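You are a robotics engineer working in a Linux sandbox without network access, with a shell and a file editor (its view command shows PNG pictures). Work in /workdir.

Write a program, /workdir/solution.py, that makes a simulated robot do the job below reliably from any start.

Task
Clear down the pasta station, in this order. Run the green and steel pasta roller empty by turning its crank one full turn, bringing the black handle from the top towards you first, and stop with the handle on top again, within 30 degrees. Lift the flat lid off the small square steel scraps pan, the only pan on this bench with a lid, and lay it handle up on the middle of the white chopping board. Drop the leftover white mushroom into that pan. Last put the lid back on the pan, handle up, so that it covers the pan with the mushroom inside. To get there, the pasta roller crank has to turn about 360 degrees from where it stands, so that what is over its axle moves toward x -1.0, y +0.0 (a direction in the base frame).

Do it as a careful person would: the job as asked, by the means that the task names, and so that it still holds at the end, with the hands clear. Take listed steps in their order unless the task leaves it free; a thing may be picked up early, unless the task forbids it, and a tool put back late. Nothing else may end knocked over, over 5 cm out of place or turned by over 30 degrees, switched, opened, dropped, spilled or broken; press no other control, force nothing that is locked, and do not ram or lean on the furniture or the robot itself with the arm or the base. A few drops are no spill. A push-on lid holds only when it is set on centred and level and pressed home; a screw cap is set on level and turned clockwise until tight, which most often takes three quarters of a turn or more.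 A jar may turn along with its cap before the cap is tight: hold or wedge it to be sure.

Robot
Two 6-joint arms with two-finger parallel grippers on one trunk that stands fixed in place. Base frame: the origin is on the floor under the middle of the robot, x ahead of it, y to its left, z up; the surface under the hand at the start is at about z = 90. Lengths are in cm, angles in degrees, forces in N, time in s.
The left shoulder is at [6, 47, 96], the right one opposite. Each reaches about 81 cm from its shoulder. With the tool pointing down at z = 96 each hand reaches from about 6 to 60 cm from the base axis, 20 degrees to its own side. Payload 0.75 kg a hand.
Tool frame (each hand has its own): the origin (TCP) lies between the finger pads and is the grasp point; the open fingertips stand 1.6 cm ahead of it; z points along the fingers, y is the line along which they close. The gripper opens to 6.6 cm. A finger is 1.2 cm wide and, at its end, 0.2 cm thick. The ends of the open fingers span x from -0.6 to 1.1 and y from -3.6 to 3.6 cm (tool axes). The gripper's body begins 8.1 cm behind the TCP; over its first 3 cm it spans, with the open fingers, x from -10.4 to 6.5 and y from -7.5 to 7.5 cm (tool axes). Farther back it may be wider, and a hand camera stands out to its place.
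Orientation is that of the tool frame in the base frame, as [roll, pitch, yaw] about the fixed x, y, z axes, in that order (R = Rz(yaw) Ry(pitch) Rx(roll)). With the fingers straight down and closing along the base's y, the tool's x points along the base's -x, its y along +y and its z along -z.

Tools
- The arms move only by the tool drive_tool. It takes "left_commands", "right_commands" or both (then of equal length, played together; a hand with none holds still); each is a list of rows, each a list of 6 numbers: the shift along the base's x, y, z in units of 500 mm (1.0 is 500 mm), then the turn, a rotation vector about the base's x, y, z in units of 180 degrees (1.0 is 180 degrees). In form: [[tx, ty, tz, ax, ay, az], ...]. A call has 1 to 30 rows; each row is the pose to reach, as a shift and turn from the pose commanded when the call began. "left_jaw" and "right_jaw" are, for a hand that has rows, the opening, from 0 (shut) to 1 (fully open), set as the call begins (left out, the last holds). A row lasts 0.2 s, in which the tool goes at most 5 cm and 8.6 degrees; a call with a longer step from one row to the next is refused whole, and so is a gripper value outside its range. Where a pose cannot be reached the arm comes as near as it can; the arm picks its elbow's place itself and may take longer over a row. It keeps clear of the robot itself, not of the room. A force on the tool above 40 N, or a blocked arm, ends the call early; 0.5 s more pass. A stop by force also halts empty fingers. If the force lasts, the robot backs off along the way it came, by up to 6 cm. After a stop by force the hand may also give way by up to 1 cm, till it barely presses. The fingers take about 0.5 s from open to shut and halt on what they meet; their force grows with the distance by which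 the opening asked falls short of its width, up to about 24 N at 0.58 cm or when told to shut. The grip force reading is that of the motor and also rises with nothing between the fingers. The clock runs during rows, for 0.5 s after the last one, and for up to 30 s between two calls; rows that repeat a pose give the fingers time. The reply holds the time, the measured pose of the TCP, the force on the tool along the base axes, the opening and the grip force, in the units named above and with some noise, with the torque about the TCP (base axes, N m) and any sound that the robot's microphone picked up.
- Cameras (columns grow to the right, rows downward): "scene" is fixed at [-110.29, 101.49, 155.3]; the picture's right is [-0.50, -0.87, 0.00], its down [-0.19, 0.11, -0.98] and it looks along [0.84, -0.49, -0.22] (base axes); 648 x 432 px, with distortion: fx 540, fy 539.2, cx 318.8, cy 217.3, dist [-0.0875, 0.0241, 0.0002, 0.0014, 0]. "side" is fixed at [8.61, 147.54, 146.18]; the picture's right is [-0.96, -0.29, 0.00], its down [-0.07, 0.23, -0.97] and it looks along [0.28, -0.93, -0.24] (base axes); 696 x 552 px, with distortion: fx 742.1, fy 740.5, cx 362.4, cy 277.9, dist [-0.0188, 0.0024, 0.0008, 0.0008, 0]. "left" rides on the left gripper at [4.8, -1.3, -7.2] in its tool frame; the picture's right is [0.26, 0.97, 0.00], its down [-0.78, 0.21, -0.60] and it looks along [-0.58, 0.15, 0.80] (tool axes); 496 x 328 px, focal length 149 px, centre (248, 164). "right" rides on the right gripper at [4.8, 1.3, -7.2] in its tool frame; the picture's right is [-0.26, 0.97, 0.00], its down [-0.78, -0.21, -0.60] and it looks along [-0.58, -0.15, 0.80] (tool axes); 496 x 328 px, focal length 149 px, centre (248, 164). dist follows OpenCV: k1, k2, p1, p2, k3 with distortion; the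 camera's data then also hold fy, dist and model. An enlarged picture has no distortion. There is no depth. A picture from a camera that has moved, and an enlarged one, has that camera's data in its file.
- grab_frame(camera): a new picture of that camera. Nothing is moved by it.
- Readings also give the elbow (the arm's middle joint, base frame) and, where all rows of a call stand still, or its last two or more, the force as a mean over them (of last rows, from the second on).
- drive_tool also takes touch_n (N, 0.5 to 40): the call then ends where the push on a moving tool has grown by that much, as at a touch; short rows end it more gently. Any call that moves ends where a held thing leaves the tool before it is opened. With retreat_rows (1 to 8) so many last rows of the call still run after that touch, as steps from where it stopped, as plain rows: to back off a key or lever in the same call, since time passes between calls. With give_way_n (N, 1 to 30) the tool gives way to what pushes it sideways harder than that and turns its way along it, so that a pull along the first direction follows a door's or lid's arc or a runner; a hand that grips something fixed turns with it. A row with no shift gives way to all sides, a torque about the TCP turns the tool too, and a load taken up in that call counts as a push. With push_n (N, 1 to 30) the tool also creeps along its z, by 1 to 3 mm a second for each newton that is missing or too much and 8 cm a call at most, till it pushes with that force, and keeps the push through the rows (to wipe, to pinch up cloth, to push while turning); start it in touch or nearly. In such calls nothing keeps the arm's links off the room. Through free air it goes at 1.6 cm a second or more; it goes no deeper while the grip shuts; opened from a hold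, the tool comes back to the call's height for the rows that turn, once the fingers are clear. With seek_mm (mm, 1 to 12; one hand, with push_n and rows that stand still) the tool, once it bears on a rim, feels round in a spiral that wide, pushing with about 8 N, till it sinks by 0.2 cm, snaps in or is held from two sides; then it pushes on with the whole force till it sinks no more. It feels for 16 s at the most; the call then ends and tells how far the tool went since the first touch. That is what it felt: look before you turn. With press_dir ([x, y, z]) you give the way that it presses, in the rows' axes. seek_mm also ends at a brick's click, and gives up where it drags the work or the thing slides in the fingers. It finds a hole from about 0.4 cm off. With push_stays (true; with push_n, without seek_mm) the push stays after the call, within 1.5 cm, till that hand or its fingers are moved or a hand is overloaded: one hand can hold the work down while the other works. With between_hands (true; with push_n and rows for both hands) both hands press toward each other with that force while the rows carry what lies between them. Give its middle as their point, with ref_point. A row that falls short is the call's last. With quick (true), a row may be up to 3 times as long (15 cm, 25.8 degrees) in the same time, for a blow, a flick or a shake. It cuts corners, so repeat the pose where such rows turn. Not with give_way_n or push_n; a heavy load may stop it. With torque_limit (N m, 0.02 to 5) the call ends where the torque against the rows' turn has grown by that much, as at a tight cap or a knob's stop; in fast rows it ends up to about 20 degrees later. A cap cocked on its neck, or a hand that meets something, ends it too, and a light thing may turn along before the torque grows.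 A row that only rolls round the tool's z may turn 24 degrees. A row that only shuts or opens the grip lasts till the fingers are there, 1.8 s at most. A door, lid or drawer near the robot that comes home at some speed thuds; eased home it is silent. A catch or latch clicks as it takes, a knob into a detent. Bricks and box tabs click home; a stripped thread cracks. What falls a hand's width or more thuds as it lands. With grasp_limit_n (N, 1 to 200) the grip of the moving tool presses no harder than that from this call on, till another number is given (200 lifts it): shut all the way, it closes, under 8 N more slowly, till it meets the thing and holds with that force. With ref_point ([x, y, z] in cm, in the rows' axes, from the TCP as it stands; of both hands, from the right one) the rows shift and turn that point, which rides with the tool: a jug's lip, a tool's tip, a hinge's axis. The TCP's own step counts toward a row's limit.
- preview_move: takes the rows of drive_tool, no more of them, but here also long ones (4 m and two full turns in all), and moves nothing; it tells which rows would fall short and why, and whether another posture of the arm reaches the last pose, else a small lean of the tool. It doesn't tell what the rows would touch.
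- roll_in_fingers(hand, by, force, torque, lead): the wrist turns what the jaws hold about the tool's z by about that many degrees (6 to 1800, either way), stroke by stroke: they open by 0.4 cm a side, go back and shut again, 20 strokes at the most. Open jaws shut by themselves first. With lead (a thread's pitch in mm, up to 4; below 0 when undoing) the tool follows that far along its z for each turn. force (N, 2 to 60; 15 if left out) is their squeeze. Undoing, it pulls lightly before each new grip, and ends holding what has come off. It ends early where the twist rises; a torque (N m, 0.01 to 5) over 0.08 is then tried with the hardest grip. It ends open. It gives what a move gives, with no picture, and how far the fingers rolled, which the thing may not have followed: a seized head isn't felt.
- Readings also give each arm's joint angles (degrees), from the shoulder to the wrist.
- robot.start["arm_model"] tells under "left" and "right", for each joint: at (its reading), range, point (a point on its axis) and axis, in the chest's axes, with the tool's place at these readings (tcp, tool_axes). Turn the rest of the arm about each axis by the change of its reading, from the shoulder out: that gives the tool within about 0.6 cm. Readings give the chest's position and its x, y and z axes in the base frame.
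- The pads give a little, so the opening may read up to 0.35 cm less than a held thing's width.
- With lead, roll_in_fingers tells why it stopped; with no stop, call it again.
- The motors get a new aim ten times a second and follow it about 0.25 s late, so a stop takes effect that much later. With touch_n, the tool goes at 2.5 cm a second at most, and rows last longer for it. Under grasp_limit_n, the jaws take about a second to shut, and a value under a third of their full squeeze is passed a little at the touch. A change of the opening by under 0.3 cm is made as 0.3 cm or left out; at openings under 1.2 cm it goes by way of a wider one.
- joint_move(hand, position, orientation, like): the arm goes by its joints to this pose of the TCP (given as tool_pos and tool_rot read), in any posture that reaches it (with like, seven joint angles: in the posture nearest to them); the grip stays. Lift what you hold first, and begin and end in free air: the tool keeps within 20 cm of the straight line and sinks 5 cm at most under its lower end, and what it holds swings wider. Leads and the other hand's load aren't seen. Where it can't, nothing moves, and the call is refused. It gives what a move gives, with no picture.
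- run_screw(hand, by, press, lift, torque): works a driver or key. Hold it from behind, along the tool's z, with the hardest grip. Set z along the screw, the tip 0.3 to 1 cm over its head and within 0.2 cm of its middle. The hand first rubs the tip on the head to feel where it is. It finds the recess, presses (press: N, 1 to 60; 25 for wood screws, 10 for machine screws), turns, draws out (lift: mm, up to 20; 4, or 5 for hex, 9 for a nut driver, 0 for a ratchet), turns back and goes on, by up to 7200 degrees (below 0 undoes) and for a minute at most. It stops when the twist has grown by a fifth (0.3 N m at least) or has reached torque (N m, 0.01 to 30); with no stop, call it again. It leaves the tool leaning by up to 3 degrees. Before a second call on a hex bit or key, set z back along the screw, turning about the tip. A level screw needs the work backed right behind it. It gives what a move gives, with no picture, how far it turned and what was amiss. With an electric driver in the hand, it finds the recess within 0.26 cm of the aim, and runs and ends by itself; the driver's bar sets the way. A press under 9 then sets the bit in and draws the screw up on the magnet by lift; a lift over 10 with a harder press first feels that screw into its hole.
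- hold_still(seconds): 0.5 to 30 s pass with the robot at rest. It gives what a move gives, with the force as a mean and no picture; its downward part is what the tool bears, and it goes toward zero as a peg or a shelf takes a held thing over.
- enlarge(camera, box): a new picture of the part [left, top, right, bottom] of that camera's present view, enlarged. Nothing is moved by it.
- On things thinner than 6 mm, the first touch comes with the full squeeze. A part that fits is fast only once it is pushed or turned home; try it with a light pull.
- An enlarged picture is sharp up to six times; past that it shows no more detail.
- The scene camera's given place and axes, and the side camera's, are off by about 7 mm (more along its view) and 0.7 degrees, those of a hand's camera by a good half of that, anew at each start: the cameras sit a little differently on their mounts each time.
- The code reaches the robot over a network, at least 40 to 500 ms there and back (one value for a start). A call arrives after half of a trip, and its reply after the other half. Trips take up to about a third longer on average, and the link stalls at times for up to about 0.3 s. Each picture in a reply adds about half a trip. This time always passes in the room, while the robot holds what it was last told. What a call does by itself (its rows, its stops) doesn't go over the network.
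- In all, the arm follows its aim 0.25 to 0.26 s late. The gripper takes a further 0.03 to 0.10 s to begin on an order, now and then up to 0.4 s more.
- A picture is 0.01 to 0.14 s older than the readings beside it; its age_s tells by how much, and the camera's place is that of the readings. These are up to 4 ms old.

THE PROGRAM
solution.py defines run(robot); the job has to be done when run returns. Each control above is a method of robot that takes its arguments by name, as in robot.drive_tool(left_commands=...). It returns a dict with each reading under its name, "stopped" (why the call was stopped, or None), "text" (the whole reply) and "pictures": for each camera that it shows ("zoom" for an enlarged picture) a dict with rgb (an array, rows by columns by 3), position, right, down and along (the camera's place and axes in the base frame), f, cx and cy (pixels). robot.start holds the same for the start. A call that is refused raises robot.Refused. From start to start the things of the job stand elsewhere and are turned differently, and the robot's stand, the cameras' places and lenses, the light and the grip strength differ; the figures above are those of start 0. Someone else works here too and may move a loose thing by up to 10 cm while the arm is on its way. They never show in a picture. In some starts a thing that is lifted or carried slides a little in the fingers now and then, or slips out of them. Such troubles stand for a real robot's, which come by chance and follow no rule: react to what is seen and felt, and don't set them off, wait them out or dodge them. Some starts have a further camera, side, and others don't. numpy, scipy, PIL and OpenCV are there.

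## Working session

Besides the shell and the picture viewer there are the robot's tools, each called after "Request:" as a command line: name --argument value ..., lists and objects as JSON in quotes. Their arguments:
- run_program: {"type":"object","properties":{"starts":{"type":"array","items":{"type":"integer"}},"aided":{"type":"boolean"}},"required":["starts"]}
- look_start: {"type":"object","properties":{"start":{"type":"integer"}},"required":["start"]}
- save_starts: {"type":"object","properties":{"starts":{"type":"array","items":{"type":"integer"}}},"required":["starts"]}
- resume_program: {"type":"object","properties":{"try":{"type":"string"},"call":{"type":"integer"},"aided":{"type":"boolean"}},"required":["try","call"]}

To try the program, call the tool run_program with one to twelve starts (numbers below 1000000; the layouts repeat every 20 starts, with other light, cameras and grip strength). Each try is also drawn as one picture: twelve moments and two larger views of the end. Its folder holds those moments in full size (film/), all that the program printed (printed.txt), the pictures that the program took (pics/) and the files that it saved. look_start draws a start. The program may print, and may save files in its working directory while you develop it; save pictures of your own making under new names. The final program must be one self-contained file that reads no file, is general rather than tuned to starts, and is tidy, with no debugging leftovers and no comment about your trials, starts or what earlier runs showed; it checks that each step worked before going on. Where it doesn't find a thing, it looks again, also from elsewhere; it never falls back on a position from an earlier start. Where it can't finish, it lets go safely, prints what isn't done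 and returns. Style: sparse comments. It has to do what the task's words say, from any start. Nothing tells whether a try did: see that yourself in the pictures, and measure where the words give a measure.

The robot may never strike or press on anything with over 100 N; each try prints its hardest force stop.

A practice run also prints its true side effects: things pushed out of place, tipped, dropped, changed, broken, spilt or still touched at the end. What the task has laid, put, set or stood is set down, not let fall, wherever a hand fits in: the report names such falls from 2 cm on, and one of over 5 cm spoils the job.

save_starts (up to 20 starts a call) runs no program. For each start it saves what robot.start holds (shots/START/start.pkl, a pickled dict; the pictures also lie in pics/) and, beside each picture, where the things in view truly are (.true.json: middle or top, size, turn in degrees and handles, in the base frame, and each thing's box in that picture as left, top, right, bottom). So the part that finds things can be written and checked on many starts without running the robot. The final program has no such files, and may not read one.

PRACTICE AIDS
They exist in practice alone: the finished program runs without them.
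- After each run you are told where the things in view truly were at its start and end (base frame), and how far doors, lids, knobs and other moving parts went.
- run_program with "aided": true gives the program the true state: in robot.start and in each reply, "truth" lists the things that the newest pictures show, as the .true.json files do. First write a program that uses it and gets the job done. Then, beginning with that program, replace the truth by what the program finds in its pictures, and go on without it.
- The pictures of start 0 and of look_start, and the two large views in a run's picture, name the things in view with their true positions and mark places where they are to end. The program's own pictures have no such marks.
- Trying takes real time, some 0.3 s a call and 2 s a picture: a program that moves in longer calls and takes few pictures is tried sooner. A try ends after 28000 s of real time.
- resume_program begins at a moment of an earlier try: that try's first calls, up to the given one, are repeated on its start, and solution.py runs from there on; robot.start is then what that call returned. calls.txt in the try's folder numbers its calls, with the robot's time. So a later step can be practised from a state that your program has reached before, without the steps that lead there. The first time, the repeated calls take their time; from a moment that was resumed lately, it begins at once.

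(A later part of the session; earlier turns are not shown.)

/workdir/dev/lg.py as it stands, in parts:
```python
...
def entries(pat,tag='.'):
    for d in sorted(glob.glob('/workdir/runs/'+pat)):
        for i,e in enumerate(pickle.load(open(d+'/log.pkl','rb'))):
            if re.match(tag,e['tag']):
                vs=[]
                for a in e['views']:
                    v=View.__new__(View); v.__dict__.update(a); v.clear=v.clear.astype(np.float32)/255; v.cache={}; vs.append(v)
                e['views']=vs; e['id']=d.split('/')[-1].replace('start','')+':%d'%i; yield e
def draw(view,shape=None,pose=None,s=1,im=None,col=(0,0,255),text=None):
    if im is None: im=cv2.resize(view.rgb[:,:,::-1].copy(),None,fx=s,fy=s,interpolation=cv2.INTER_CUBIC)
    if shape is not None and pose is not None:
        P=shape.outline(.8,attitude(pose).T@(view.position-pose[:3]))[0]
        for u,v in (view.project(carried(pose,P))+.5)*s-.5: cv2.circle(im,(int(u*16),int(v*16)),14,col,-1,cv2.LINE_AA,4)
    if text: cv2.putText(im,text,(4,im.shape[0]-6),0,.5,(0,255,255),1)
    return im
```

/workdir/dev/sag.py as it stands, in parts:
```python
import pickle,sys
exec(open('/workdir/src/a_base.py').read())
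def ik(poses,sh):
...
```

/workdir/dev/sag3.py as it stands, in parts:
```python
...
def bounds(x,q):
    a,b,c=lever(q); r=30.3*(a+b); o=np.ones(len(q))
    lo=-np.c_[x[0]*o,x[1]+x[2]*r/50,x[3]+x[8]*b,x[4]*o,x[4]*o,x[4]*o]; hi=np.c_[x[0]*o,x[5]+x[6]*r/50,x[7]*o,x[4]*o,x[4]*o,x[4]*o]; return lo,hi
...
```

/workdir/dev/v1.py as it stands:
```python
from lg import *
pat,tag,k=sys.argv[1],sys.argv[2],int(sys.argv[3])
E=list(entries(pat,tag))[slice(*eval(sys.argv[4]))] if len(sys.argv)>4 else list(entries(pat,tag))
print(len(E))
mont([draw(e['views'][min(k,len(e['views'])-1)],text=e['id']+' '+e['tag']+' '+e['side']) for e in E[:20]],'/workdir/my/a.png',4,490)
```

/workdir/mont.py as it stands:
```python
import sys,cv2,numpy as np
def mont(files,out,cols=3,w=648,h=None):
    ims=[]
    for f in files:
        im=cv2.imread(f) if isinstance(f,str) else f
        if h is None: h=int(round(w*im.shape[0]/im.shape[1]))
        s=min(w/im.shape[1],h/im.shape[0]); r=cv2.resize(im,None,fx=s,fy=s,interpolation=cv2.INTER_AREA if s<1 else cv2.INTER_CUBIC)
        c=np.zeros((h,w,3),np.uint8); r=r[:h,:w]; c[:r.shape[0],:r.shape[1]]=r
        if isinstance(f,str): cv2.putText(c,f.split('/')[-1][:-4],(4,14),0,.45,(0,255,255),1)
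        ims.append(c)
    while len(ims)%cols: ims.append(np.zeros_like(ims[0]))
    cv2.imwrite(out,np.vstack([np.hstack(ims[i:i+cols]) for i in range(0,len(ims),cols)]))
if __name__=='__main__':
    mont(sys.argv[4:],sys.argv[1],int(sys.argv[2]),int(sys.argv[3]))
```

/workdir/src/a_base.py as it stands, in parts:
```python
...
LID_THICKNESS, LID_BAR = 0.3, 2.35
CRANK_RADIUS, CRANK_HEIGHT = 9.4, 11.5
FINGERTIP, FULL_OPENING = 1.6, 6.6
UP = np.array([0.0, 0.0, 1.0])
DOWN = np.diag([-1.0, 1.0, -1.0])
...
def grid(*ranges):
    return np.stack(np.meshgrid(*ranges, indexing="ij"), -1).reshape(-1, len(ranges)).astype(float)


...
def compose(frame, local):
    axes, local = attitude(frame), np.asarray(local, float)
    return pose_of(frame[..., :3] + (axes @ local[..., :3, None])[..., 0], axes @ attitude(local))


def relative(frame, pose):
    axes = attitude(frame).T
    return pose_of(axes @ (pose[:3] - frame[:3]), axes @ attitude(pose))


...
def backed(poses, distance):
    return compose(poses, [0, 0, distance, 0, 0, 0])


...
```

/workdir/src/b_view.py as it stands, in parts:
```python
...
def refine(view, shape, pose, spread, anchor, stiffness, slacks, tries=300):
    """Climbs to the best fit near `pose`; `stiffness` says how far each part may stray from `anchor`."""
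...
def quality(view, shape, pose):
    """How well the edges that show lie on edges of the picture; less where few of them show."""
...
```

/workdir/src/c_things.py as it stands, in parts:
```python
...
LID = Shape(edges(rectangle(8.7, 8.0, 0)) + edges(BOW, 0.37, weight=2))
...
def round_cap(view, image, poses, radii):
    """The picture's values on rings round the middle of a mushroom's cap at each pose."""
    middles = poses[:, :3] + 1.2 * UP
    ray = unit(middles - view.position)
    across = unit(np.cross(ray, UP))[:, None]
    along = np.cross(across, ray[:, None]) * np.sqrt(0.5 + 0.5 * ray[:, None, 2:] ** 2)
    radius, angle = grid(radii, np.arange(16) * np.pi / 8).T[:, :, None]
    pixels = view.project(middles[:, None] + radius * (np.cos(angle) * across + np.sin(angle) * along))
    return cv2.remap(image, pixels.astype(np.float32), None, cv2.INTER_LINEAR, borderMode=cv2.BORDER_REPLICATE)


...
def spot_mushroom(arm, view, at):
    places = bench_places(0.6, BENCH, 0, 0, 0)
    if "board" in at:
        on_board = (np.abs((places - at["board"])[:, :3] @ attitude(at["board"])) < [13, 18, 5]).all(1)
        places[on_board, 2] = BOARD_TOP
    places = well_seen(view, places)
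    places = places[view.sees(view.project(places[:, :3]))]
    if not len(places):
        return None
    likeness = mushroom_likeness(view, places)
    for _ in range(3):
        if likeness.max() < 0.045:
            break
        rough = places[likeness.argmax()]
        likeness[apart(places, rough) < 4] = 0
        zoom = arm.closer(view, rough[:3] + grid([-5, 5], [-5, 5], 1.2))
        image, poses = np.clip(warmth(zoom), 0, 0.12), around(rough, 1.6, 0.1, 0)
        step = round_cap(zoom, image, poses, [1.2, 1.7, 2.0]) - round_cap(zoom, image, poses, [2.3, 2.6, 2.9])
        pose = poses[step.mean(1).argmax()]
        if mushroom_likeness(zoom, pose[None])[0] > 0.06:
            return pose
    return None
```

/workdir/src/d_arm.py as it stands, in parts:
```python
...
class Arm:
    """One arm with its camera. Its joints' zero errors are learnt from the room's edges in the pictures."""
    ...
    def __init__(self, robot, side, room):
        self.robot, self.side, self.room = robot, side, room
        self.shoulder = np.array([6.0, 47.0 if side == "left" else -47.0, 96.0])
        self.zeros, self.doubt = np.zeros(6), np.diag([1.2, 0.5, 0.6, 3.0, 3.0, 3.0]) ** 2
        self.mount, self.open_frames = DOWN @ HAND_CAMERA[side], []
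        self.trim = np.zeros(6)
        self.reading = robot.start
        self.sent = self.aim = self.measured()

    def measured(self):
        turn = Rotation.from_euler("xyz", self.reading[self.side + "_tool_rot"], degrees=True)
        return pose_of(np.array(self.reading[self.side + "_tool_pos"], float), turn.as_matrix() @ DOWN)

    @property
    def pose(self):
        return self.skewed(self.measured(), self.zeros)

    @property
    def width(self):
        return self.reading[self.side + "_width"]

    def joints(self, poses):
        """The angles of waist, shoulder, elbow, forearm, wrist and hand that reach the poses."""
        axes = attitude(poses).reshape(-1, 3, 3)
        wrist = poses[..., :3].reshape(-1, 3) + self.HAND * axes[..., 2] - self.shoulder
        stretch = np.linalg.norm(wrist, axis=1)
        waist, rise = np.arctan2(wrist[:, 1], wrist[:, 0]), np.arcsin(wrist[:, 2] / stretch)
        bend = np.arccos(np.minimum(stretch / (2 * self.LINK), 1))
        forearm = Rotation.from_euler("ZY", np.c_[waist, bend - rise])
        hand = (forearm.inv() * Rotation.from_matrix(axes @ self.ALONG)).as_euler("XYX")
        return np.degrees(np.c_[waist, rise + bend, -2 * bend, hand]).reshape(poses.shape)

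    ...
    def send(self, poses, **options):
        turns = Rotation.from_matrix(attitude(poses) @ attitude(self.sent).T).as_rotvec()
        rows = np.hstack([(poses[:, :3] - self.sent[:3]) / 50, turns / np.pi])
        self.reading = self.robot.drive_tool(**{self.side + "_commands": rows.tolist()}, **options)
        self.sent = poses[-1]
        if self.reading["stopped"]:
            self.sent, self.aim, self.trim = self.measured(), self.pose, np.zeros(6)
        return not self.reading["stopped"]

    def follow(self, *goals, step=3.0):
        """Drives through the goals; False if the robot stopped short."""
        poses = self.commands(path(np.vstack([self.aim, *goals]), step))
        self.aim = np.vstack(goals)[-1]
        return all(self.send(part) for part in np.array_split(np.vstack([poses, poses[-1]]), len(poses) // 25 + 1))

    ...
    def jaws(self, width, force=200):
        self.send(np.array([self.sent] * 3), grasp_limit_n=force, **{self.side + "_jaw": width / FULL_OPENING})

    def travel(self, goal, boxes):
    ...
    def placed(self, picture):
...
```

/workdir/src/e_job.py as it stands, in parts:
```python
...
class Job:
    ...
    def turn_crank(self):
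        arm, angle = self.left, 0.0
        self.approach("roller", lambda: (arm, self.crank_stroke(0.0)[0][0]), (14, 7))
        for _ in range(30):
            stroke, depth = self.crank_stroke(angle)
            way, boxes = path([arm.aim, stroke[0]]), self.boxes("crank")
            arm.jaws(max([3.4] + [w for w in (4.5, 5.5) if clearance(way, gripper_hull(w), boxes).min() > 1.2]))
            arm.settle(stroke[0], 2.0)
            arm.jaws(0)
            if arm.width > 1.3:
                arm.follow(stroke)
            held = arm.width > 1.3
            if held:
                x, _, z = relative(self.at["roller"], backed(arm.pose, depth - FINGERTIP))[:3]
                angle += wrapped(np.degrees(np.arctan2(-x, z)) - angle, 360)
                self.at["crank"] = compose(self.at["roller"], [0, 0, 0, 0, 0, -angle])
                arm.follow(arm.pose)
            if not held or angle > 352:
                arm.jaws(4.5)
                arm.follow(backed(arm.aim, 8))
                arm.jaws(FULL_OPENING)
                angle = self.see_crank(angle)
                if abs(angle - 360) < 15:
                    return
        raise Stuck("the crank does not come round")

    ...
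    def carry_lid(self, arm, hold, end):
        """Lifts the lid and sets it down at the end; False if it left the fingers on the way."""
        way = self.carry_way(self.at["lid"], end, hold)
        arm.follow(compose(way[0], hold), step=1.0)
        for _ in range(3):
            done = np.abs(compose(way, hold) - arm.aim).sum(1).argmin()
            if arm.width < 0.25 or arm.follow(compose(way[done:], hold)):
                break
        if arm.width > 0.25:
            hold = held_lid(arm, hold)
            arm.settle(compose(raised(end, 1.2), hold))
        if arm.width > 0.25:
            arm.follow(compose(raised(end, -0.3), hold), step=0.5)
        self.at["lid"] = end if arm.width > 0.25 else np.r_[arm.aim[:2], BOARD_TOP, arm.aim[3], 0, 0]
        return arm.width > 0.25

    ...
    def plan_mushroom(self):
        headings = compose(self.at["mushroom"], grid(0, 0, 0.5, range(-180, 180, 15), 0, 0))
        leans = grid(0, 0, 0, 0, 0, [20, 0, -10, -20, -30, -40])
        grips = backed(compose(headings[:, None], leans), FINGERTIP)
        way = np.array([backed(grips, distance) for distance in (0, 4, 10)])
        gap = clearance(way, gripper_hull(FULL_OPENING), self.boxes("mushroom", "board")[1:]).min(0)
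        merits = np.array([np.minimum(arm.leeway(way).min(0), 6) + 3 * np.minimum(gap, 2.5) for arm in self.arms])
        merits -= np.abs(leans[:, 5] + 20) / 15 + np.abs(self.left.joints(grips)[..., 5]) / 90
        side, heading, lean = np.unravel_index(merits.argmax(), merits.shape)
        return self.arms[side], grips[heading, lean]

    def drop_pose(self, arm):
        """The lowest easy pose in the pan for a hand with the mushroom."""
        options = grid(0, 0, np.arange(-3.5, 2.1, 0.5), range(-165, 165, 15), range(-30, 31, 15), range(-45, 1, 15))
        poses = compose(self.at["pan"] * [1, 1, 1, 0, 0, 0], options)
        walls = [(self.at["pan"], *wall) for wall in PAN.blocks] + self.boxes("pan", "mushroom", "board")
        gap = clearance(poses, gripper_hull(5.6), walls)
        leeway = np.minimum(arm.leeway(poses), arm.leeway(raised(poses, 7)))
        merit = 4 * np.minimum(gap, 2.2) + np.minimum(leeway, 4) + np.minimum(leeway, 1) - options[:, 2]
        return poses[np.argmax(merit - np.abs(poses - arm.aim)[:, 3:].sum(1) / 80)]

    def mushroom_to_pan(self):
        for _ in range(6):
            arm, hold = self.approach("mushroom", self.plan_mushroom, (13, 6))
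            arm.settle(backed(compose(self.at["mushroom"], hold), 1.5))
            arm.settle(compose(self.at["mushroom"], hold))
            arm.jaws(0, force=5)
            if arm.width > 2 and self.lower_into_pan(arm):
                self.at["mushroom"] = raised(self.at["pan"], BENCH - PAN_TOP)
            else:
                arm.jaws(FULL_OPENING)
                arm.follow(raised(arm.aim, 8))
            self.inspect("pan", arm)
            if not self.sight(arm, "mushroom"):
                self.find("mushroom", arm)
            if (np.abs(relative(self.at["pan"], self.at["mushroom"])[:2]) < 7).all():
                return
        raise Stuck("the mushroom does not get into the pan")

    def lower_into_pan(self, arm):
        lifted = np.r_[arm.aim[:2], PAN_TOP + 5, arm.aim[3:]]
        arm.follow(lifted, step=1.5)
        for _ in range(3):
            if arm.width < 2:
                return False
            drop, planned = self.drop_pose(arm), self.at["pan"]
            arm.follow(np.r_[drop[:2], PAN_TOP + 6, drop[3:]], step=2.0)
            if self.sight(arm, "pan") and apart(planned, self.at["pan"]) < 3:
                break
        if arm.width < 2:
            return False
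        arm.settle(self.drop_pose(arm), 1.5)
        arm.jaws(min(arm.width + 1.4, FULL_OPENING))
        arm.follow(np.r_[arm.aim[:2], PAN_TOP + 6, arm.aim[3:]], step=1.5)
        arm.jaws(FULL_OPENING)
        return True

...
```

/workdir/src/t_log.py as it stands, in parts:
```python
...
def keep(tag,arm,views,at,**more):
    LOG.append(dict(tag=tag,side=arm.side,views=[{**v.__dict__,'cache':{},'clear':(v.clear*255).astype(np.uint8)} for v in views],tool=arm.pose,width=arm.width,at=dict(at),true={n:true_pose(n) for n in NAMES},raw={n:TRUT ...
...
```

Request:
run_program --starts '[0]' --aided true

```text
start 0: the program ran to its end; ended at 422 s after 211 calls; force stops 0; side effects: none; picture: runs/017_start0/film.png
truly, at the start (base frame, cm): pasta roller crank middle [58.5, 36.9, 108.9], turned to 0.0 degrees (shut 0.0, open 360.0); sixth-size lid middle [48.0, 9.0, 98.1], turned 0.0 degrees; white prep board middle [46.0, -20.0, 90.6], turned 90.0 degrees; mushroom middle [50.7, 24.7, 91.5], turned 58.0 degrees; sixth-size pan middle [48.0, 9.0, 93.2], turned 0.0 degrees; pizza base middle [44.0, -50.0, 90.3], turned 0.0 degrees; ramekin of garlic oil middle [37.0, -68.0, 92.0], turned 0.0 degrees; measuring jug middle [43.0, -80.0, 97.2], turned 90.0 degrees; washed lettuce heart middle [67.2, -46.0, 92.4], turned 30.0 degrees; front pasta roll middle [54.3, 52.0, 101.5], turned to 0.0 degrees (shut 0.0, open 360.0); washed lettuce heart middle [67.3, -55.1, 92.4], turned 15.0 degrees; third-size pan middle [67.0, -55.0, 93.2], turned 90.0 degrees
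truly, at the end (base frame, cm): pasta roller crank middle [58.4, 36.9, 108.9], turned to 361.0 degrees (shut 0.0, open 360.0); sixth-size lid middle [47.8, 9.1, 98.1], turned -1.0 degrees; white prep board middle [46.0, -20.0, 90.6], turned 90.0 degrees; mushroom middle [50.5, 13.2, 91.9], turned 154.0 degrees; sixth-size pan middle [48.0, 9.0, 93.2], turned 0.0 degrees; front pasta roll middle [54.3, 52.0, 101.5], turned to -361.0 degrees (shut 0.0, open 360.0); pizza base middle [44.0, -50.0, 90.3], turned 0.0 degrees
truly, parts that move: pasta roller crank turns from 0 (shut) to 360 (open) degrees: 0 at the start, -1.6 to 361 on the way, 361 at the end; front pasta roll turns from 0 (shut) to 360 (open) degrees: 0 at the start, -361 to 1.6 on the way, -361 at the end; stand mixer speed dial turns from 0 (shut) to 120 (open) degrees: 0 at the start, 0 to 0 on the way, 0 at the end; back pasta roll turns from 0 (shut) to 360 (open) degrees: 0 at the start, -1.6 to 361 on the way, 361 at the end; stand mixer head turns from 0 (shut) to 50 (open) degrees: 0 at the start, 0 to 0 on the way, 0 at the end; stand mixer beater turns from 0 (shut) to 180 (open) degrees: 0 at the start, 0 to 0 on the way, 0 at the end
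  12 held 0.5 [ 0.4  0.1 -0.1  0.2 -0.8 12.2]
  STOP 281.1 stopped in row 9 (left hand): the held thing left the tool; the commanded pose is now the
```

View /workdir/runs/017_start0/film.png

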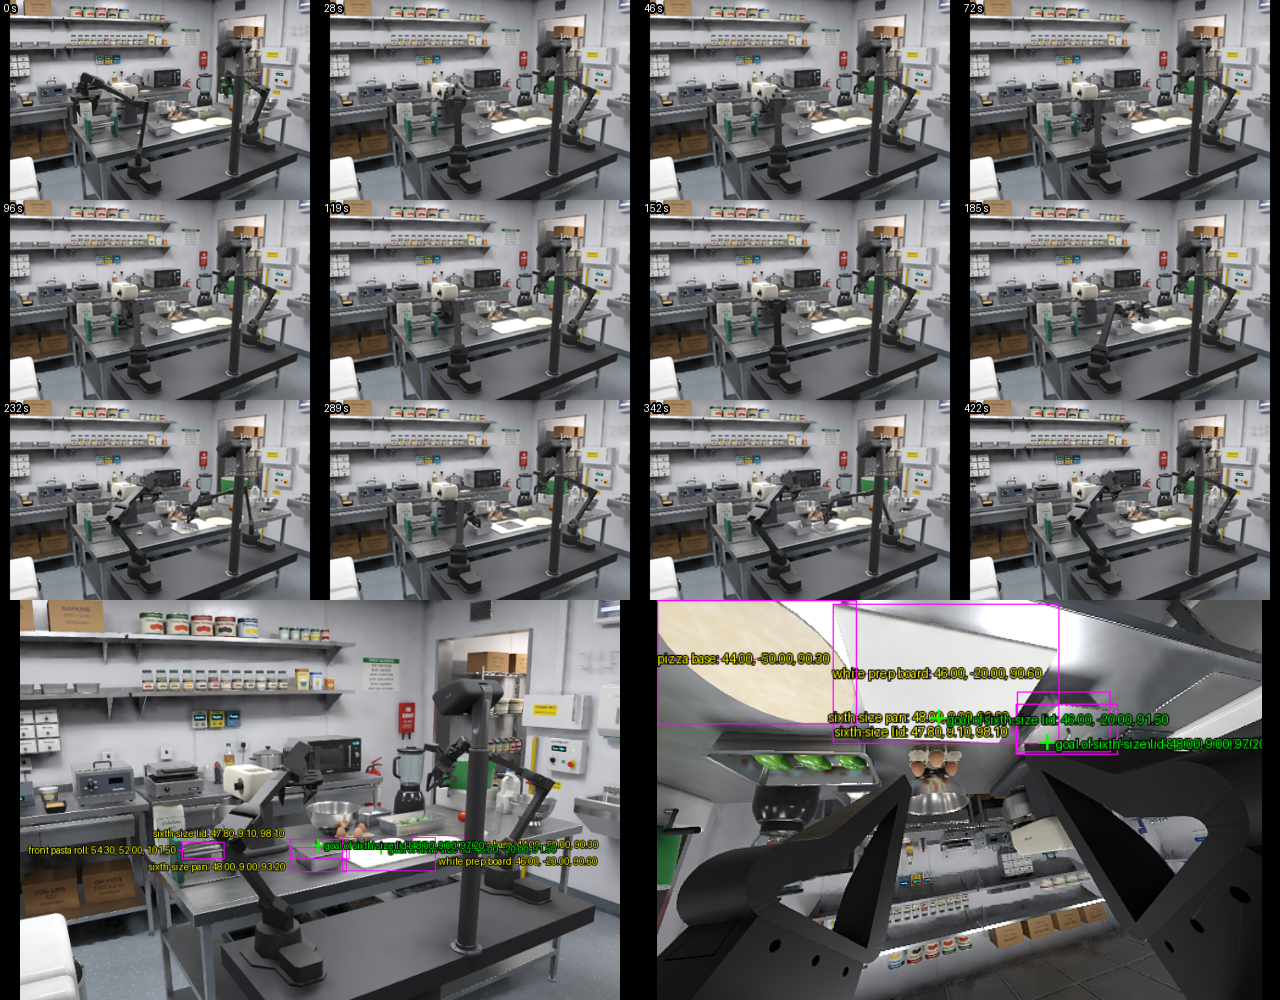

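```bash
cd /workdir/dev; cat > ls.py <<'E'
from lg import *
for e in entries(sys.argv[1],sys.argv[2] if len(sys.argv)>2 else '.'):
    f=e.get('found'); t=e['true'].get(e['tag'])
    print(e['id'].split(':')[1],e['tag'],e['side'][0],round(e['clock']),'w',e['width'],'tool',e['tool'].round(0).astype(int).tolist(),None if f is None else np.round(f,1).tolist(),'' if t is None else t[:4].round(1).tolist())
E
python3 ls.py 017_start0 | tail -24
```

```text
4 roller l 23 w 6.6 tool [50, 32, 120, -90, 12, -45] [58.9, 41.6, 101.5, 0.1, 0.0, 0.0] [58.5, 41.0, 101.5, 0.0]
5 roller l 28 w 6.6 tool [54, 33, 115, -90, 12, -45] [58.9, 41.4, 101.4, 0.8, 0.0, 0.0] [58.5, 41.0, 101.5, 0.0]
6 crank l 157 w 6.6 tool [51, 32, 119, -90, 12, -45] 361.4 
7 lid l 163 w 6.6 tool [38, 8, 106, -8, 7, -56] [48.7, 9.4, 96.8, -0.5, 0.0, -0.0] [48.0, 9.0, 96.8, 0.0]
8 lid l 167 w 6.6 tool [44, 9, 102, -8, 7, -56] [48.7, 9.6, 96.9, 0.1, 0.0, -0.0] [48.0, 9.0, 96.8, 0.0]
9 held l 185 w 0.71 tool [42, -11, 101, -67, -50, -29] [-0.1, -0.2, 2.4, -8.9, 7.1, -55.4] 
10 lid r 212 w 6.6 tool [43, -17, 105, 107, 26, 9] [41.1, -10.6, 91.4, 105.0, 0.0, -0.0] [41.4, -11.4, 91.5, -74.0]
11 lid r 216 w 6.6 tool [42, -13, 98, 107, 27, 9] [41.1, -10.9, 91.5, 105.6, 0.0, -0.0] [41.4, -11.4, 91.5, -74.0]
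12 held r 238 w 0.5 tool [46, -19, 96, 0, -1, -28] [0.3, 0.1, 2.7, 0.2, -0.8, -15.8] 
13 board r 251 w 6.57 tool [24, -27, 122, 21, 14, -33] [46.1, -19.7, 91.2, -0.3, -0.0, 0.0] [46.0, -20.0, 91.2, 0.0]
14 lid r 251 w 6.57 tool [24, -27, 122, 21, 14, -33] [46.6, -18.9, 91.1, -0.1, -0.0, -0.0] [46.1, -19.4, 91.5, 0.0]
15 mushroom l 259 w 6.6 tool [46, 28, 104, -28, -9, -18] [50.6, 25.5, 90.0, 0.0, 0.0, 0.0] [50.7, 24.7, 90.0, 0.0]
16 mushroom l 263 w 6.6 tool [48, 27, 97, -28, -9, -18] [50.5, 25.5, 90.0, 0.0, 0.0, 0.0] [50.7, 24.7, 90.0, 0.0]
17 pan l 281 w 2.17 tool [49, 13, 102, 67, -25, -2] [48.4, 9.6, 96.5, 0.1, 0.0, -0.0] [48.0, 9.0, 96.5, 0.0]
18 pan l 303 w 6.57 tool [44, 13, 112, -40, -14, -14] [48.3, 9.7, 96.5, 0.5, -0.0, 0.0] [48.0, 9.0, 96.5, 0.0]
19 mushroom l 303 w 6.57 tool [44, 13, 112, -40, -14, -14] [50.8, 13.7, 90.0, 0.0, 0.0, 0.0] [50.5, 13.2, 90.4, 0.0]
20 lid r 314 w 6.57 tool [41, -18, 104, 0, -1, -28] [46.3, -19.3, 91.2, -0.0, 0.0, 0.0] [46.1, -19.4, 91.5, 0.0]
21 lid r 320 w 6.57 tool [44, -19, 98, 0, -1, -28] [46.1, -19.1, 91.4, 0.5, -0.0, -0.0] [46.1, -19.4, 91.5, 0.0]
22 held r 342 w 0.5 tool [42, -12, 96, 107, 27, 8] [-0.0, -0.1, 2.5, -0.2, -0.1, -26.6] 
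23 pan l 362 w 6.57 tool [44, 14, 112, -40, -14, -14] [48.2, 9.7, 96.5, 0.3, -0.0, -0.0] [48.0, 9.0, 96.5, 0.0]
24 lid l 369 w 6.57 tool [38, -1, 102, -70, -50, -25] [43.0, -11.5, 91.4, -75.7, 0.0, -0.0] [42.5, -11.8, 91.5, -75.0]
25 lid l 375 w 6.57 tool [41, -7, 97, -71, -50, -25] [43.0, -11.7, 91.5, -75.7, 0.0, -0.0] [42.5, -11.8, 91.5, -75.0]
26 held l 395 w 0.71 tool [48, 10, 101, -9, 5, -55] [0.0, -0.1, 2.6, -7.9, 4.7, -54.1] 
27 lid l 414 w 6.6 tool [44, 13, 113, -40, -14, -14] [48.3, 9.5, 96.5, -0.4, 0.0, 0.0] [47.8, 9.1, 96.8, -1.0]
```

```bash
cd /workdir && python3 - <<'E'
p='src/d_arm.py'; s=open(p).read()
s=s.replace('''        self.trim = np.zeros(6)
        self.reading = robot.start''','''        self.trim, self.least_width = np.zeros(6), np.inf
        self.reading = robot.start''')
s=s.replace('''    def joints(self, poses):''','''    @property
    def holding(self):
        return self.width > self.least_width

    def joints(self, poses):''')
s=s.replace('''            self.sent, self.aim, self.trim = self.measured(), self.pose, np.zeros(6)
''','''            self.sent, self.aim, self.trim = self.measured(), self.pose, np.zeros(6)
            if "left the tool" in self.reading["stopped"]:
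                self.least_width = np.inf
''')
s=s.replace('''        self.send(np.array([self.sent] * 3), grasp_limit_n=force, **{self.side + "_jaw": width / FULL_OPENING})
''','''        self.least_width = np.inf
        self.send(np.array([self.sent] * 3), grasp_limit_n=force, **{self.side + "_jaw": width / FULL_OPENING})

    def grip(self, least, most, force=200):
        """Shuts the jaws; True if they now hold something of a width within these bounds."""
        self.jaws(0, force)
        if self.width < most:
            self.least_width = least
        return self.holding
''')
open(p,'w').write(s)
p='src/e_job.py'; s=open(p).read()
s=s.replace('''            arm.jaws(0)
            if arm.width > 1.3:
                arm.follow(stroke)
            held = arm.width > 1.3
            if held:
''','''            if arm.grip(1.3, 3.0):
                arm.follow(stroke)
            if arm.holding:
''').replace("if not held or angle > 352:","if not arm.holding or angle > 352:")
s=s.replace('''        arm.jaws(0)
        set_down = 0.25 < arm.width < 1.2 and self.carry_lid''','''        set_down = arm.grip(0.25, 1.2) and self.carry_lid''')
s=s.replace("arm.width < 0.25","not arm.holding").replace("arm.width > 0.25","arm.holding")
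s=s.replace('''            arm.jaws(0, force=5)
            if arm.width > 2 and self.lower_into_pan(arm):''','''            if arm.grip(2.0, 5.5, force=5) and self.lower_into_pan(arm):''')
s=s.replace("if arm.width < 2:","if not arm.holding:")
s=s.replace('''        headings = compose(self.at["mushroom"], grid(0, 0, 0.5, range(-180, 180, 15), 0, 0))''','''        headings = compose(self.at["mushroom"], grid(0, 0, CAP_MIDDLE, range(-180, 180, 15), 0, 0))''')
s=s.replace('''grips = backed(compose(headings[:, None], leans), FINGERTIP)''','''grips = backed(compose(headings[:, None], leans), FINGERTIP - 1.05)''')
s=s.replace("np.abs(poses - arm.aim)[:, 3:].sum(1) / 80","np.abs(poses - arm.aim)[:, 3:].sum(1) / 25")
s=s.replace('self.plan_mushroom, (13, 6))','self.plan_mushroom, (13, 4))')
open(p,'w').write(s)
p='src/a_base.py'; s=open(p).read()
s=s.replace("CRANK_RADIUS, CRANK_HEIGHT = 9.4, 11.5\n","CRANK_RADIUS, CRANK_HEIGHT = 9.4, 11.5\nCAP_MIDDLE = 1.25\n")
open(p,'w').write(s)
p='src/c_things.py'; s=open(p).read()
s=s.replace("poses[:, :3] + 1.2 * UP","poses[:, :3] + CAP_MIDDLE * UP").replace("grid([-5, 5], [-5, 5], 1.2)","grid([-5, 5], [-5, 5], CAP_MIDDLE)")
open(p,'w').write(s)
p='src/t_log.py'; s=open(p).read()
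s+='''
_grip=Arm.grip
def grip(self,least,most,force=200):
    ok=_grip(self,least,most,force)
    if not ok: print('  grip failed',self.side,least,self.width,self.reading['clock'])
    if force<10:
        v=self.placed(self.robot.enlarge(camera=self.side,box=[165,70,331,180])['pictures']['zoom']); keep('mgrip',self,[v],{})
    return ok
Arm.grip=grip
'''
open(p,'w').write(s)
E
bash src/mk.sh t_log.py
```

```text
(no output)
```

Request:
run_program --starts '[20,21,22,24,25,27]'

```text
start 20: the program ran to its end; ended at 419 s after 192 calls; force stops 0; side effects: none; picture: runs/018_start20/film.png
truly, at the start (base frame, cm): pasta roller crank middle [58.5, 36.9, 108.9], turned to 0.0 degrees (shut 0.0, open 360.0); sixth-size lid middle [48.0, 9.0, 98.1], turned 0.0 degrees; white prep board middle [46.0, -20.0, 90.6], turned 90.0 degrees; mushroom middle [50.7, 24.7, 91.5], turned 58.0 degrees; sixth-size pan middle [48.0, 9.0, 93.2], turned 0.0 degrees; pizza base middle [44.0, -50.0, 90.3], turned 0.0 degrees; ramekin of garlic oil middle [37.0, -68.0, 92.0], turned 0.0 degrees; measuring jug middle [43.0, -80.0, 97.2], turned 90.0 degrees; washed lettuce heart middle [67.2, -46.0, 92.4], turned 30.0 degrees; front pasta roll middle [54.3, 52.0, 101.5], turned to 0.0 degrees (shut 0.0, open 360.0); washed lettuce heart middle [67.3, -55.1, 92.4], turned 15.0 degrees; third-size pan middle [67.0, -55.0, 93.2], turned 90.0 degrees
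truly, at the end (base frame, cm): pasta roller crank middle [58.4, 36.9, 108.9], turned to 360.9 degrees (shut 0.0, open 360.0); sixth-size lid middle [48.0, 9.1, 98.1], turned 1.0 degrees; white prep board middle [46.0, -20.0, 90.6], turned 90.0 degrees; sixth-size pan middle [48.0, 9.0, 93.2], turned 0.0 degrees; front pasta roll middle [54.3, 52.0, 101.5], turned to -360.9 degrees (shut 0.0, open 360.0); pizza base middle [44.0, -50.0, 90.3], turned 0.0 degrees
truly, parts that move: pasta roller crank turns from 0 (shut) to 360 (open) degrees: 0 at the start, 0 to 360.9 on the way, 360.9 at the end; front pasta roll turns from 0 (shut) to 360 (open) degrees: 0 at the start, -360.9 to 0 on the way, -360.9 at the end; stand mixer speed dial turns from 0 (shut) to 120 (open) degrees: 0 at the start, 0 to 0 on the way, 0 at the end; back pasta roll turns from 0 (shut) to 360 (open) degrees: 0 at the start, 0 to 360.9 on the way, 360.9 at the end; stand mixer head turns from 0 (shut) to 50 (open) degrees: 0 at the start, 0 to 0 on the way, 0 at the end; stand mixer beater turns from 0 (shut) to 180 (open) degrees: 0 at the start, 0 to 0 on the way, 0 at the end

start 21: the program ran to its end; ended at 254 s after 162 calls; force stops 0; side effects: none; picture: runs/018_start21/film.png
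truly, at the start (base frame, cm): pasta roller crank middle [58.5, 31.9, 108.9], turned to 0.0 degrees (shut 0.0, open 360.0); sixth-size lid middle [48.0, 4.0, 98.1], turned 0.0 degrees; white prep board middle [46.0, -25.0, 90.6], turned 90.0 degrees; mushroom middle [33.3, 22.3, 91.5], turned 82.0 degrees; sixth-size pan middle [48.0, 4.0, 93.2], turned 0.0 degrees; front pasta roll middle [54.3, 47.0, 101.5], turned to 0.0 degrees (shut 0.0, open 360.0); pizza base middle [44.0, -55.0, 90.3], turned 0.0 degrees; back pasta roll middle [58.5, 47.0, 101.5], turned to 0.0 degrees (shut 0.0, open 360.0); ramekin of garlic oil middle [37.0, -73.0, 92.0], turned 0.0 degrees; washed lettuce heart middle [67.2, -51.0, 92.4], turned 30.0 degrees
truly, at the end (base frame, cm): pasta roller crank middle [59.3, 31.9, 108.9], turned to 353.5 degrees (shut 0.0, open 360.0); sixth-size lid middle [47.6, 3.9, 98.1], turned -1.0 degrees; white prep board middle [46.0, -25.0, 90.6], turned 90.0 degrees; mushroom middle [49.5, 2.3, 91.9], turned 60.0 degrees; sixth-size pan middle [48.0, 4.0, 93.2], turned 0.0 degrees; front pasta roll middle [54.3, 47.0, 101.5], turned to -353.5 degrees (shut 0.0, open 360.0); back pasta roll middle [58.5, 47.0, 101.5], turned to 353.5 degrees (shut 0.0, open 360.0)
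truly, parts that move: pasta roller crank turns from 0 (shut) to 360 (open) degrees: 0 at the start, 0 to 353.6 on the way, 353.5 at the end; front pasta roll turns from 0 (shut) to 360 (open) degrees: 0 at the start, -353.6 to 0 on the way, -353.5 at the end; back pasta roll turns from 0 (shut) to 360 (open) degrees: 0 at the start, 0 to 353.6 on the way, 353.5 at the end; stand mixer speed dial turns from 0 (shut) to 120 (open) degrees: 0 at the start, 0 to 0 on the way, 0 at the end; stand mixer head turns from 0 (shut) to 50 (open) degrees: 0 at the start, 0 to 0 on the way, 0 at the end; stand mixer beater turns from 0 (shut) to 180 (open) degrees: 0 at the start, 0 to 0 on the way, 0 at the end
  9 held 0.66 [0. 0. 0. 0. 0. 0.]
  13 mushroom l now [38.9 18.2 90.   0.   0.   0. ] 2

start 22: the program ran to its end; ended at 383 s after 225 calls; force stops 1, the hardest at 40 N; side effects: none; picture: runs/018_start22/film.png
truly, at the start (base frame, cm): pasta roller crank middle [63.5, 41.9, 108.9], turned to 0.0 degrees (shut 0.0, open 360.0); sixth-size lid middle [53.0, 14.0, 98.1], turned 0.0 degrees; white prep board middle [51.0, -15.0, 90.6], turned 90.0 degrees; mushroom middle [38.1, 25.5, 91.5], turned 107.0 degrees; sixth-size pan middle [53.0, 14.0, 93.2], turned 0.0 degrees; ramekin of garlic oil middle [42.0, -63.0, 92.0], turned 0.0 degrees; pizza base middle [49.0, -45.0, 90.3], turned 0.0 degrees; measuring jug middle [48.0, -75.0, 97.2], turned 90.0 degrees
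truly, at the end (base frame, cm): pasta roller crank middle [63.6, 41.9, 108.9], turned to 359.4 degrees (shut 0.0, open 360.0); sixth-size lid middle [52.8, 13.9, 98.1], turned 1.0 degrees; white prep board middle [51.0, -15.0, 90.6], turned 90.0 degrees; mushroom middle [54.9, 13.2, 91.9], turned 115.0 degrees; sixth-size pan middle [53.0, 14.0, 93.2], turned 0.0 degrees; pizza base middle [49.0, -45.0, 90.3], turned 0.0 degrees
truly, parts that move: pasta roller crank turns from 0 (shut) to 360 (open) degrees: 0 at the start, -0.9 to 359.4 on the way, 359.4 at the end; stand mixer speed dial turns from 0 (shut) to 120 (open) degrees: 0 at the start, 0 to 0 on the way, 0 at the end; front pasta roll turns from 0 (shut) to 360 (open) degrees: 0 at the start, -359.4 to 0.9 on the way, -359.4 at the end; back pasta roll turns from 0 (shut) to 360 (open) degrees: 0 at the start, -0.9 to 359.4 on the way, 359.4 at the end; stand mixer head turns from 0 (shut) to 50 (open) degrees: 0 at the start, 0 to 0 on the way, 0 at the end; stand mixer beater turns from 0 (shut) to 180 (open) degrees: 0 at the start, 0 to 0 on the way, 0 at the end
  STOP 107.2 stopped in row 7 (left hand): the force on the tool passed its limit at 40 N (the readings

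start 24: the program ran to its end; ended at 342 s after 214 calls; force stops 1, the hardest at 40 N; side effects: none; picture: runs/018_start24/film.png
truly, at the start (base frame, cm): pasta roller crank middle [68.5, 46.9, 108.9], turned to 0.0 degrees (shut 0.0, open 360.0); sixth-size lid middle [58.0, 19.0, 98.1], turned 0.0 degrees; white prep board middle [56.0, -10.0, 90.6], turned 90.0 degrees; mushroom middle [55.2, 41.4, 91.5], turned 96.0 degrees; sixth-size pan middle [58.0, 19.0, 93.2], turned 0.0 degrees; ramekin of garlic oil middle [47.0, -58.0, 92.0], turned 0.0 degrees; pizza base middle [54.0, -40.0, 90.3], turned 0.0 degrees; measuring jug middle [53.0, -70.0, 97.2], turned 90.0 degrees
truly, at the end (base frame, cm): pasta roller crank middle [68.4, 46.9, 108.9], turned to 361.0 degrees (shut 0.0, open 360.0); sixth-size lid middle [57.6, 18.9, 98.1], turned 2.0 degrees; white prep board middle [56.0, -10.0, 90.6], turned 90.0 degrees; mushroom middle [60.1, 19.0, 91.9], turned 97.0 degrees; sixth-size pan middle [58.0, 19.0, 93.2], turned 0.0 degrees
truly, parts that move: pasta roller crank turns from 0 (shut) to 360 (open) degrees: 0 at the start, -0.2 to 361 on the way, 361 at the end; front pasta roll turns from 0 (shut) to 360 (open) degrees: 0 at the start, -361 to 0.2 on the way, -361 at the end; back pasta roll turns from 0 (shut) to 360 (open) degrees: 0 at the start, -0.2 to 361 on the way, 361 at the end; stand mixer speed dial turns from 0 (shut) to 120 (open) degrees: 0 at the start, 0 to 0 on the way, 0 at the end; stand mixer head turns from 0 (shut) to 50 (open) degrees: 0 at the start, 0 to 0 on the way, 0 at the end; stand mixer beater turns from 0 (shut) to 180 (open) degrees: 0 at the start, 0 to 0 on the way,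 0 at the end
  4 roller l now [ 69.   51.3 101.4   2.4   0.   -0. ] 2
  STOP 112.5 stopped in row 9 (left hand): the force on the tool passed its limit at 40 N (the readings
  10 held 0.54 [0. 0. 0. 0. 0. 0.]
  24 held 0.72 [0. 0. 0. 0. 0. 0.]

start 25: the program ran to its end; ended at 415 s after 246 calls; force stops 0; side effects: none; picture: runs/018_start25/film.png
truly, at the start (base frame, cm): pasta roller crank middle [58.5, 36.9, 108.9], turned to 0.0 degrees (shut 0.0, open 360.0); sixth-size lid middle [48.0, 9.0, 98.1], turned 0.0 degrees; white prep board middle [46.0, -20.0, 90.6], turned 90.0 degrees; mushroom middle [47.0, 38.2, 91.5], turned 107.0 degrees; sixth-size pan middle [48.0, 9.0, 93.2], turned 0.0 degrees; pizza base middle [44.0, -50.0, 90.3], turned 0.0 degrees; ramekin of garlic oil middle [37.0, -68.0, 92.0], turned 0.0 degrees; front pasta roll middle [54.3, 52.0, 101.5], turned to 0.0 degrees (shut 0.0, open 360.0); measuring jug middle [43.0, -80.0, 97.2], turned 90.0 degrees; back pasta roll middle [58.5, 52.0, 101.5], turned to 0.0 degrees (shut 0.0, open 360.0); washed lettuce heart middle [67.2, -46.0, 92.4], turned 30.0 degrees; washed lettuce heart middle [67.3, -55.1, 92.4], turned 15.0 degrees; third-size pan middle [67.0, -55.0, 93.2], turned 90.0 degrees
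truly, at the end (base frame, cm): pasta roller crank middle [58.8, 36.9, 108.9], turned to 357.5 degrees (shut 0.0, open 360.0); sixth-size lid middle [47.9, 8.9, 98.1], turned 0.0 degrees; white prep board middle [46.0, -20.0, 90.6], turned 90.0 degrees; mushroom middle [48.5, 8.9, 91.9], turned 101.0 degrees; sixth-size pan middle [48.0, 9.0, 93.2], turned 0.0 degrees; front pasta roll middle [54.3, 52.0, 101.5], turned to -357.5 degrees (shut 0.0, open 360.0); pizza base middle [44.0, -50.0, 90.3], turned 0.0 degrees
truly, parts that move: pasta roller crank turns from 0 (shut) to 360 (open) degrees: 0 at the start, -1.6 to 357.6 on the way, 357.5 at the end; front pasta roll turns from 0 (shut) to 360 (open) degrees: 0 at the start, -357.6 to 1.6 on the way, -357.5 at the end; back pasta roll turns from 0 (shut) to 360 (open) degrees: 0 at the start, -1.6 to 357.6 on the way, 357.5 at the end; stand mixer speed dial turns from 0 (shut) to 120 (open) degrees: 0 at the start, 0 to 0 on the way, 0 at the end; stand mixer head turns from 0 (shut) to 50 (open) degrees: 0 at the start, 0 to 0 on the way, 0 at the end; stand mixer beater turns from 0 (shut) to 180 (open) degrees: 0 at the start, 0 to 0 on the way, 0 at the end
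  8 lid l not seen
  grip failed left 2.0 6.08 265.5
  22 mushroom l not seen

start 27: the program ran to its end; ended at 347 s after 202 calls; force stops 0; side effects: none; picture: runs/018_start27/film.png
truly, at the start (base frame, cm): pasta roller crank middle [58.5, 36.9, 108.9], turned to 0.0 degrees (shut 0.0, open 360.0); sixth-size lid middle [48.0, 9.0, 98.1], turned 0.0 degrees; white prep board middle [46.0, -20.0, 90.6], turned 90.0 degrees; mushroom middle [55.0, 23.6, 91.5], turned -91.0 degrees; sixth-size pan middle [48.0, 9.0, 93.2], turned 0.0 degrees; pizza base middle [44.0, -50.0, 90.3], turned 0.0 degrees; ramekin of garlic oil middle [37.0, -68.0, 92.0], turned 0.0 degrees; measuring jug middle [43.0, -80.0, 97.2], turned 90.0 degrees; front pasta roll middle [54.3, 52.0, 101.5], turned to 0.0 degrees (shut 0.0, open 360.0); washed lettuce heart middle [67.2, -46.0, 92.4], turned 30.0 degrees; washed lettuce heart middle [67.3, -55.1, 92.4], turned 15.0 degrees; third-size pan middle [67.0, -55.0, 93.2], turned 90.0 degrees
truly, at the end (base frame, cm): pasta roller crank middle [58.7, 36.9, 108.9], turned to 358.2 degrees (shut 0.0, open 360.0); sixth-size lid middle [47.5, 9.0, 98.1], turned 2.0 degrees; white prep board middle [46.0, -20.0, 90.6], turned 90.0 degrees; mushroom middle [49.6, 8.5, 91.9], turned -97.0 degrees; sixth-size pan middle [48.0, 9.0, 93.2], turned 0.0 degrees; front pasta roll middle [54.3, 52.0, 101.5], turned to -358.2 degrees (shut 0.0, open 360.0); pizza base middle [44.0, -50.0, 90.3], turned 0.0 degrees
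truly, parts that move: pasta roller crank turns from 0 (shut) to 360 (open) degrees: 0 at the start, -0.6 to 358.2 on the way, 358.2 at the end; front pasta roll turns from 0 (shut) to 360 (open) degrees: 0 at the start, -358.2 to 0.6 on the way, -358.2 at the end; stand mixer speed dial turns from 0 (shut) to 120 (open) degrees: 0 at the start, 0 to 0 on the way, 0 at the end; back pasta roll turns from 0 (shut) to 360 (open) degrees: 0 at the start, -0.6 to 358.2 on the way, 358.2 at the end; stand mixer head turns from 0 (shut) to 50 (open) degrees: 0 at the start, 0 to 0 on the way, 0 at the end; stand mixer beater turns from 0 (shut) to 180 (open) degrees: 0 at the start, 0 to 0 on the way, 0 at the end
```

```bash
cd /workdir/dev; python3 ls.py 018_start25 | sed -n '8,11p;17,29p' | cut -c1-130; python3 ls.py 018_start20 mushroom | tail -1; python3 - <<'E'
from lg import *
ims=[draw(e['views'][0],text=e['id']+' w%.2f'%e['width']) for e in entries('018*','mgrip')]
E={e['id']:e for e in entries('018*','lid|held|mushroom')}
for k in('018_21:9','018_24:10','018_24:24'):
    e=E[k]; v=e['views'][0]; m=compose(e['tool'],relative(e['hold'],np.zeros(6))); p=refine(v,LID,m,[0.5, 0.5, 0.4, 1.5, 3, 3], m, [1, 1, 0.7, 3, 7, 7], (8, 4, 2, 0), 600)
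    ims.append(draw(v,LID,p,text=k+' q%.2f'%quality(v,LID,p)))
e=E['018_25:8']; ims.append(draw(e['views'][-1],LID,e['at']['lid'],text='25:8'))
ims.append(draw(E['018_25:22']['views'][0],text='25:22'))
mont(ims,'/workdir/my/a.png',4,490)
E
```

```text
7 lid l 148 w 6.59 tool [37, 9, 107, 0, 0, -55] [48.5, 8.6, 96.8, 0.3, 0.0, -0.0] 
8 lid l 152 w 6.59 tool [44, 9, 102, 0, 0, -55] None 
9 lid l 159 w 6.59 tool [22, 34, 122, -9, -6, -35] [48.5, 8.4, 96.9, 0.5, -0.0, -0.0] 
10 lid l 165 w 6.59 tool [37, 8, 107, 0, 0, -55] [48.4, 8.6, 96.8, 0.1, -0.0, -0.0] 
16 board r 244 w 6.59 tool [24, -27, 122, 21, 14, -33] [46.5, -19.8, 91.2, -0.2, -0.0, -0.0] 
17 lid r 244 w 6.59 tool [24, -27, 122, 21, 14, -33] [46.9, -19.7, 90.9, -0.7, -0.0, -0.0] 
18 mushroom l 250 w 6.59 tool [38, 35, 102, 11, 10, -39] [46.3, 37.6, 90.0, 0.0, 0.0, 0.0] 
19 mushroom l 254 w 6.59 tool [44, 37, 95, 11, 9, -40] [46.0, 37.4, 90.0, 0.0, 0.0, 0.0] 
20 mgrip l 266 w 6.08 tool [46, 38, 92, 11, 10, -41] None 
21 pan l 273 w 6.59 tool [44, 12, 112, -41, -14, -15] [47.9, 8.6, 96.5, 0.3, 0.0, 0.0] 
22 mushroom l 273 w 6.59 tool [44, 12, 112, -41, -14, -15] None 
23 mushroom l 278 w 6.59 tool [22, 34, 122, -8, -6, -35] [47.2, 37.9, 90.0, 0.0, 0.0, 0.0] 
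24 mushroom l 282 w 6.59 tool [39, 36, 102, 11, 10, -39] [46.3, 37.7, 90.0, 0.0, 0.0, 0.0] 
25 mushroom l 285 w 6.59 tool [44, 37, 95, 11, 10, -40] [45.9, 37.4, 90.0, 0.0, 0.0, 0.0] 
26 mgrip l 294 w 4.29 tool [46, 38, 92, 11, 10, -40] None 
27 pan l 300 w 4.17 tool [48, 9, 102, 15, 0, -30] [47.9, 8.6, 96.5, 0.1, -0.0, 0.0] 
28 pan l 314 w 6.55 tool [44, 12, 112, -41, -14, -15] [47.9, 8.5, 96.5, 0.3, 0.0, 0.0] 
20 mushroom l 294 w 6.57 tool [44, 13, 111, -40, -13, -16] [49.8, 9.5, 90.0, 0.0, 0.0, 0.0] 
```

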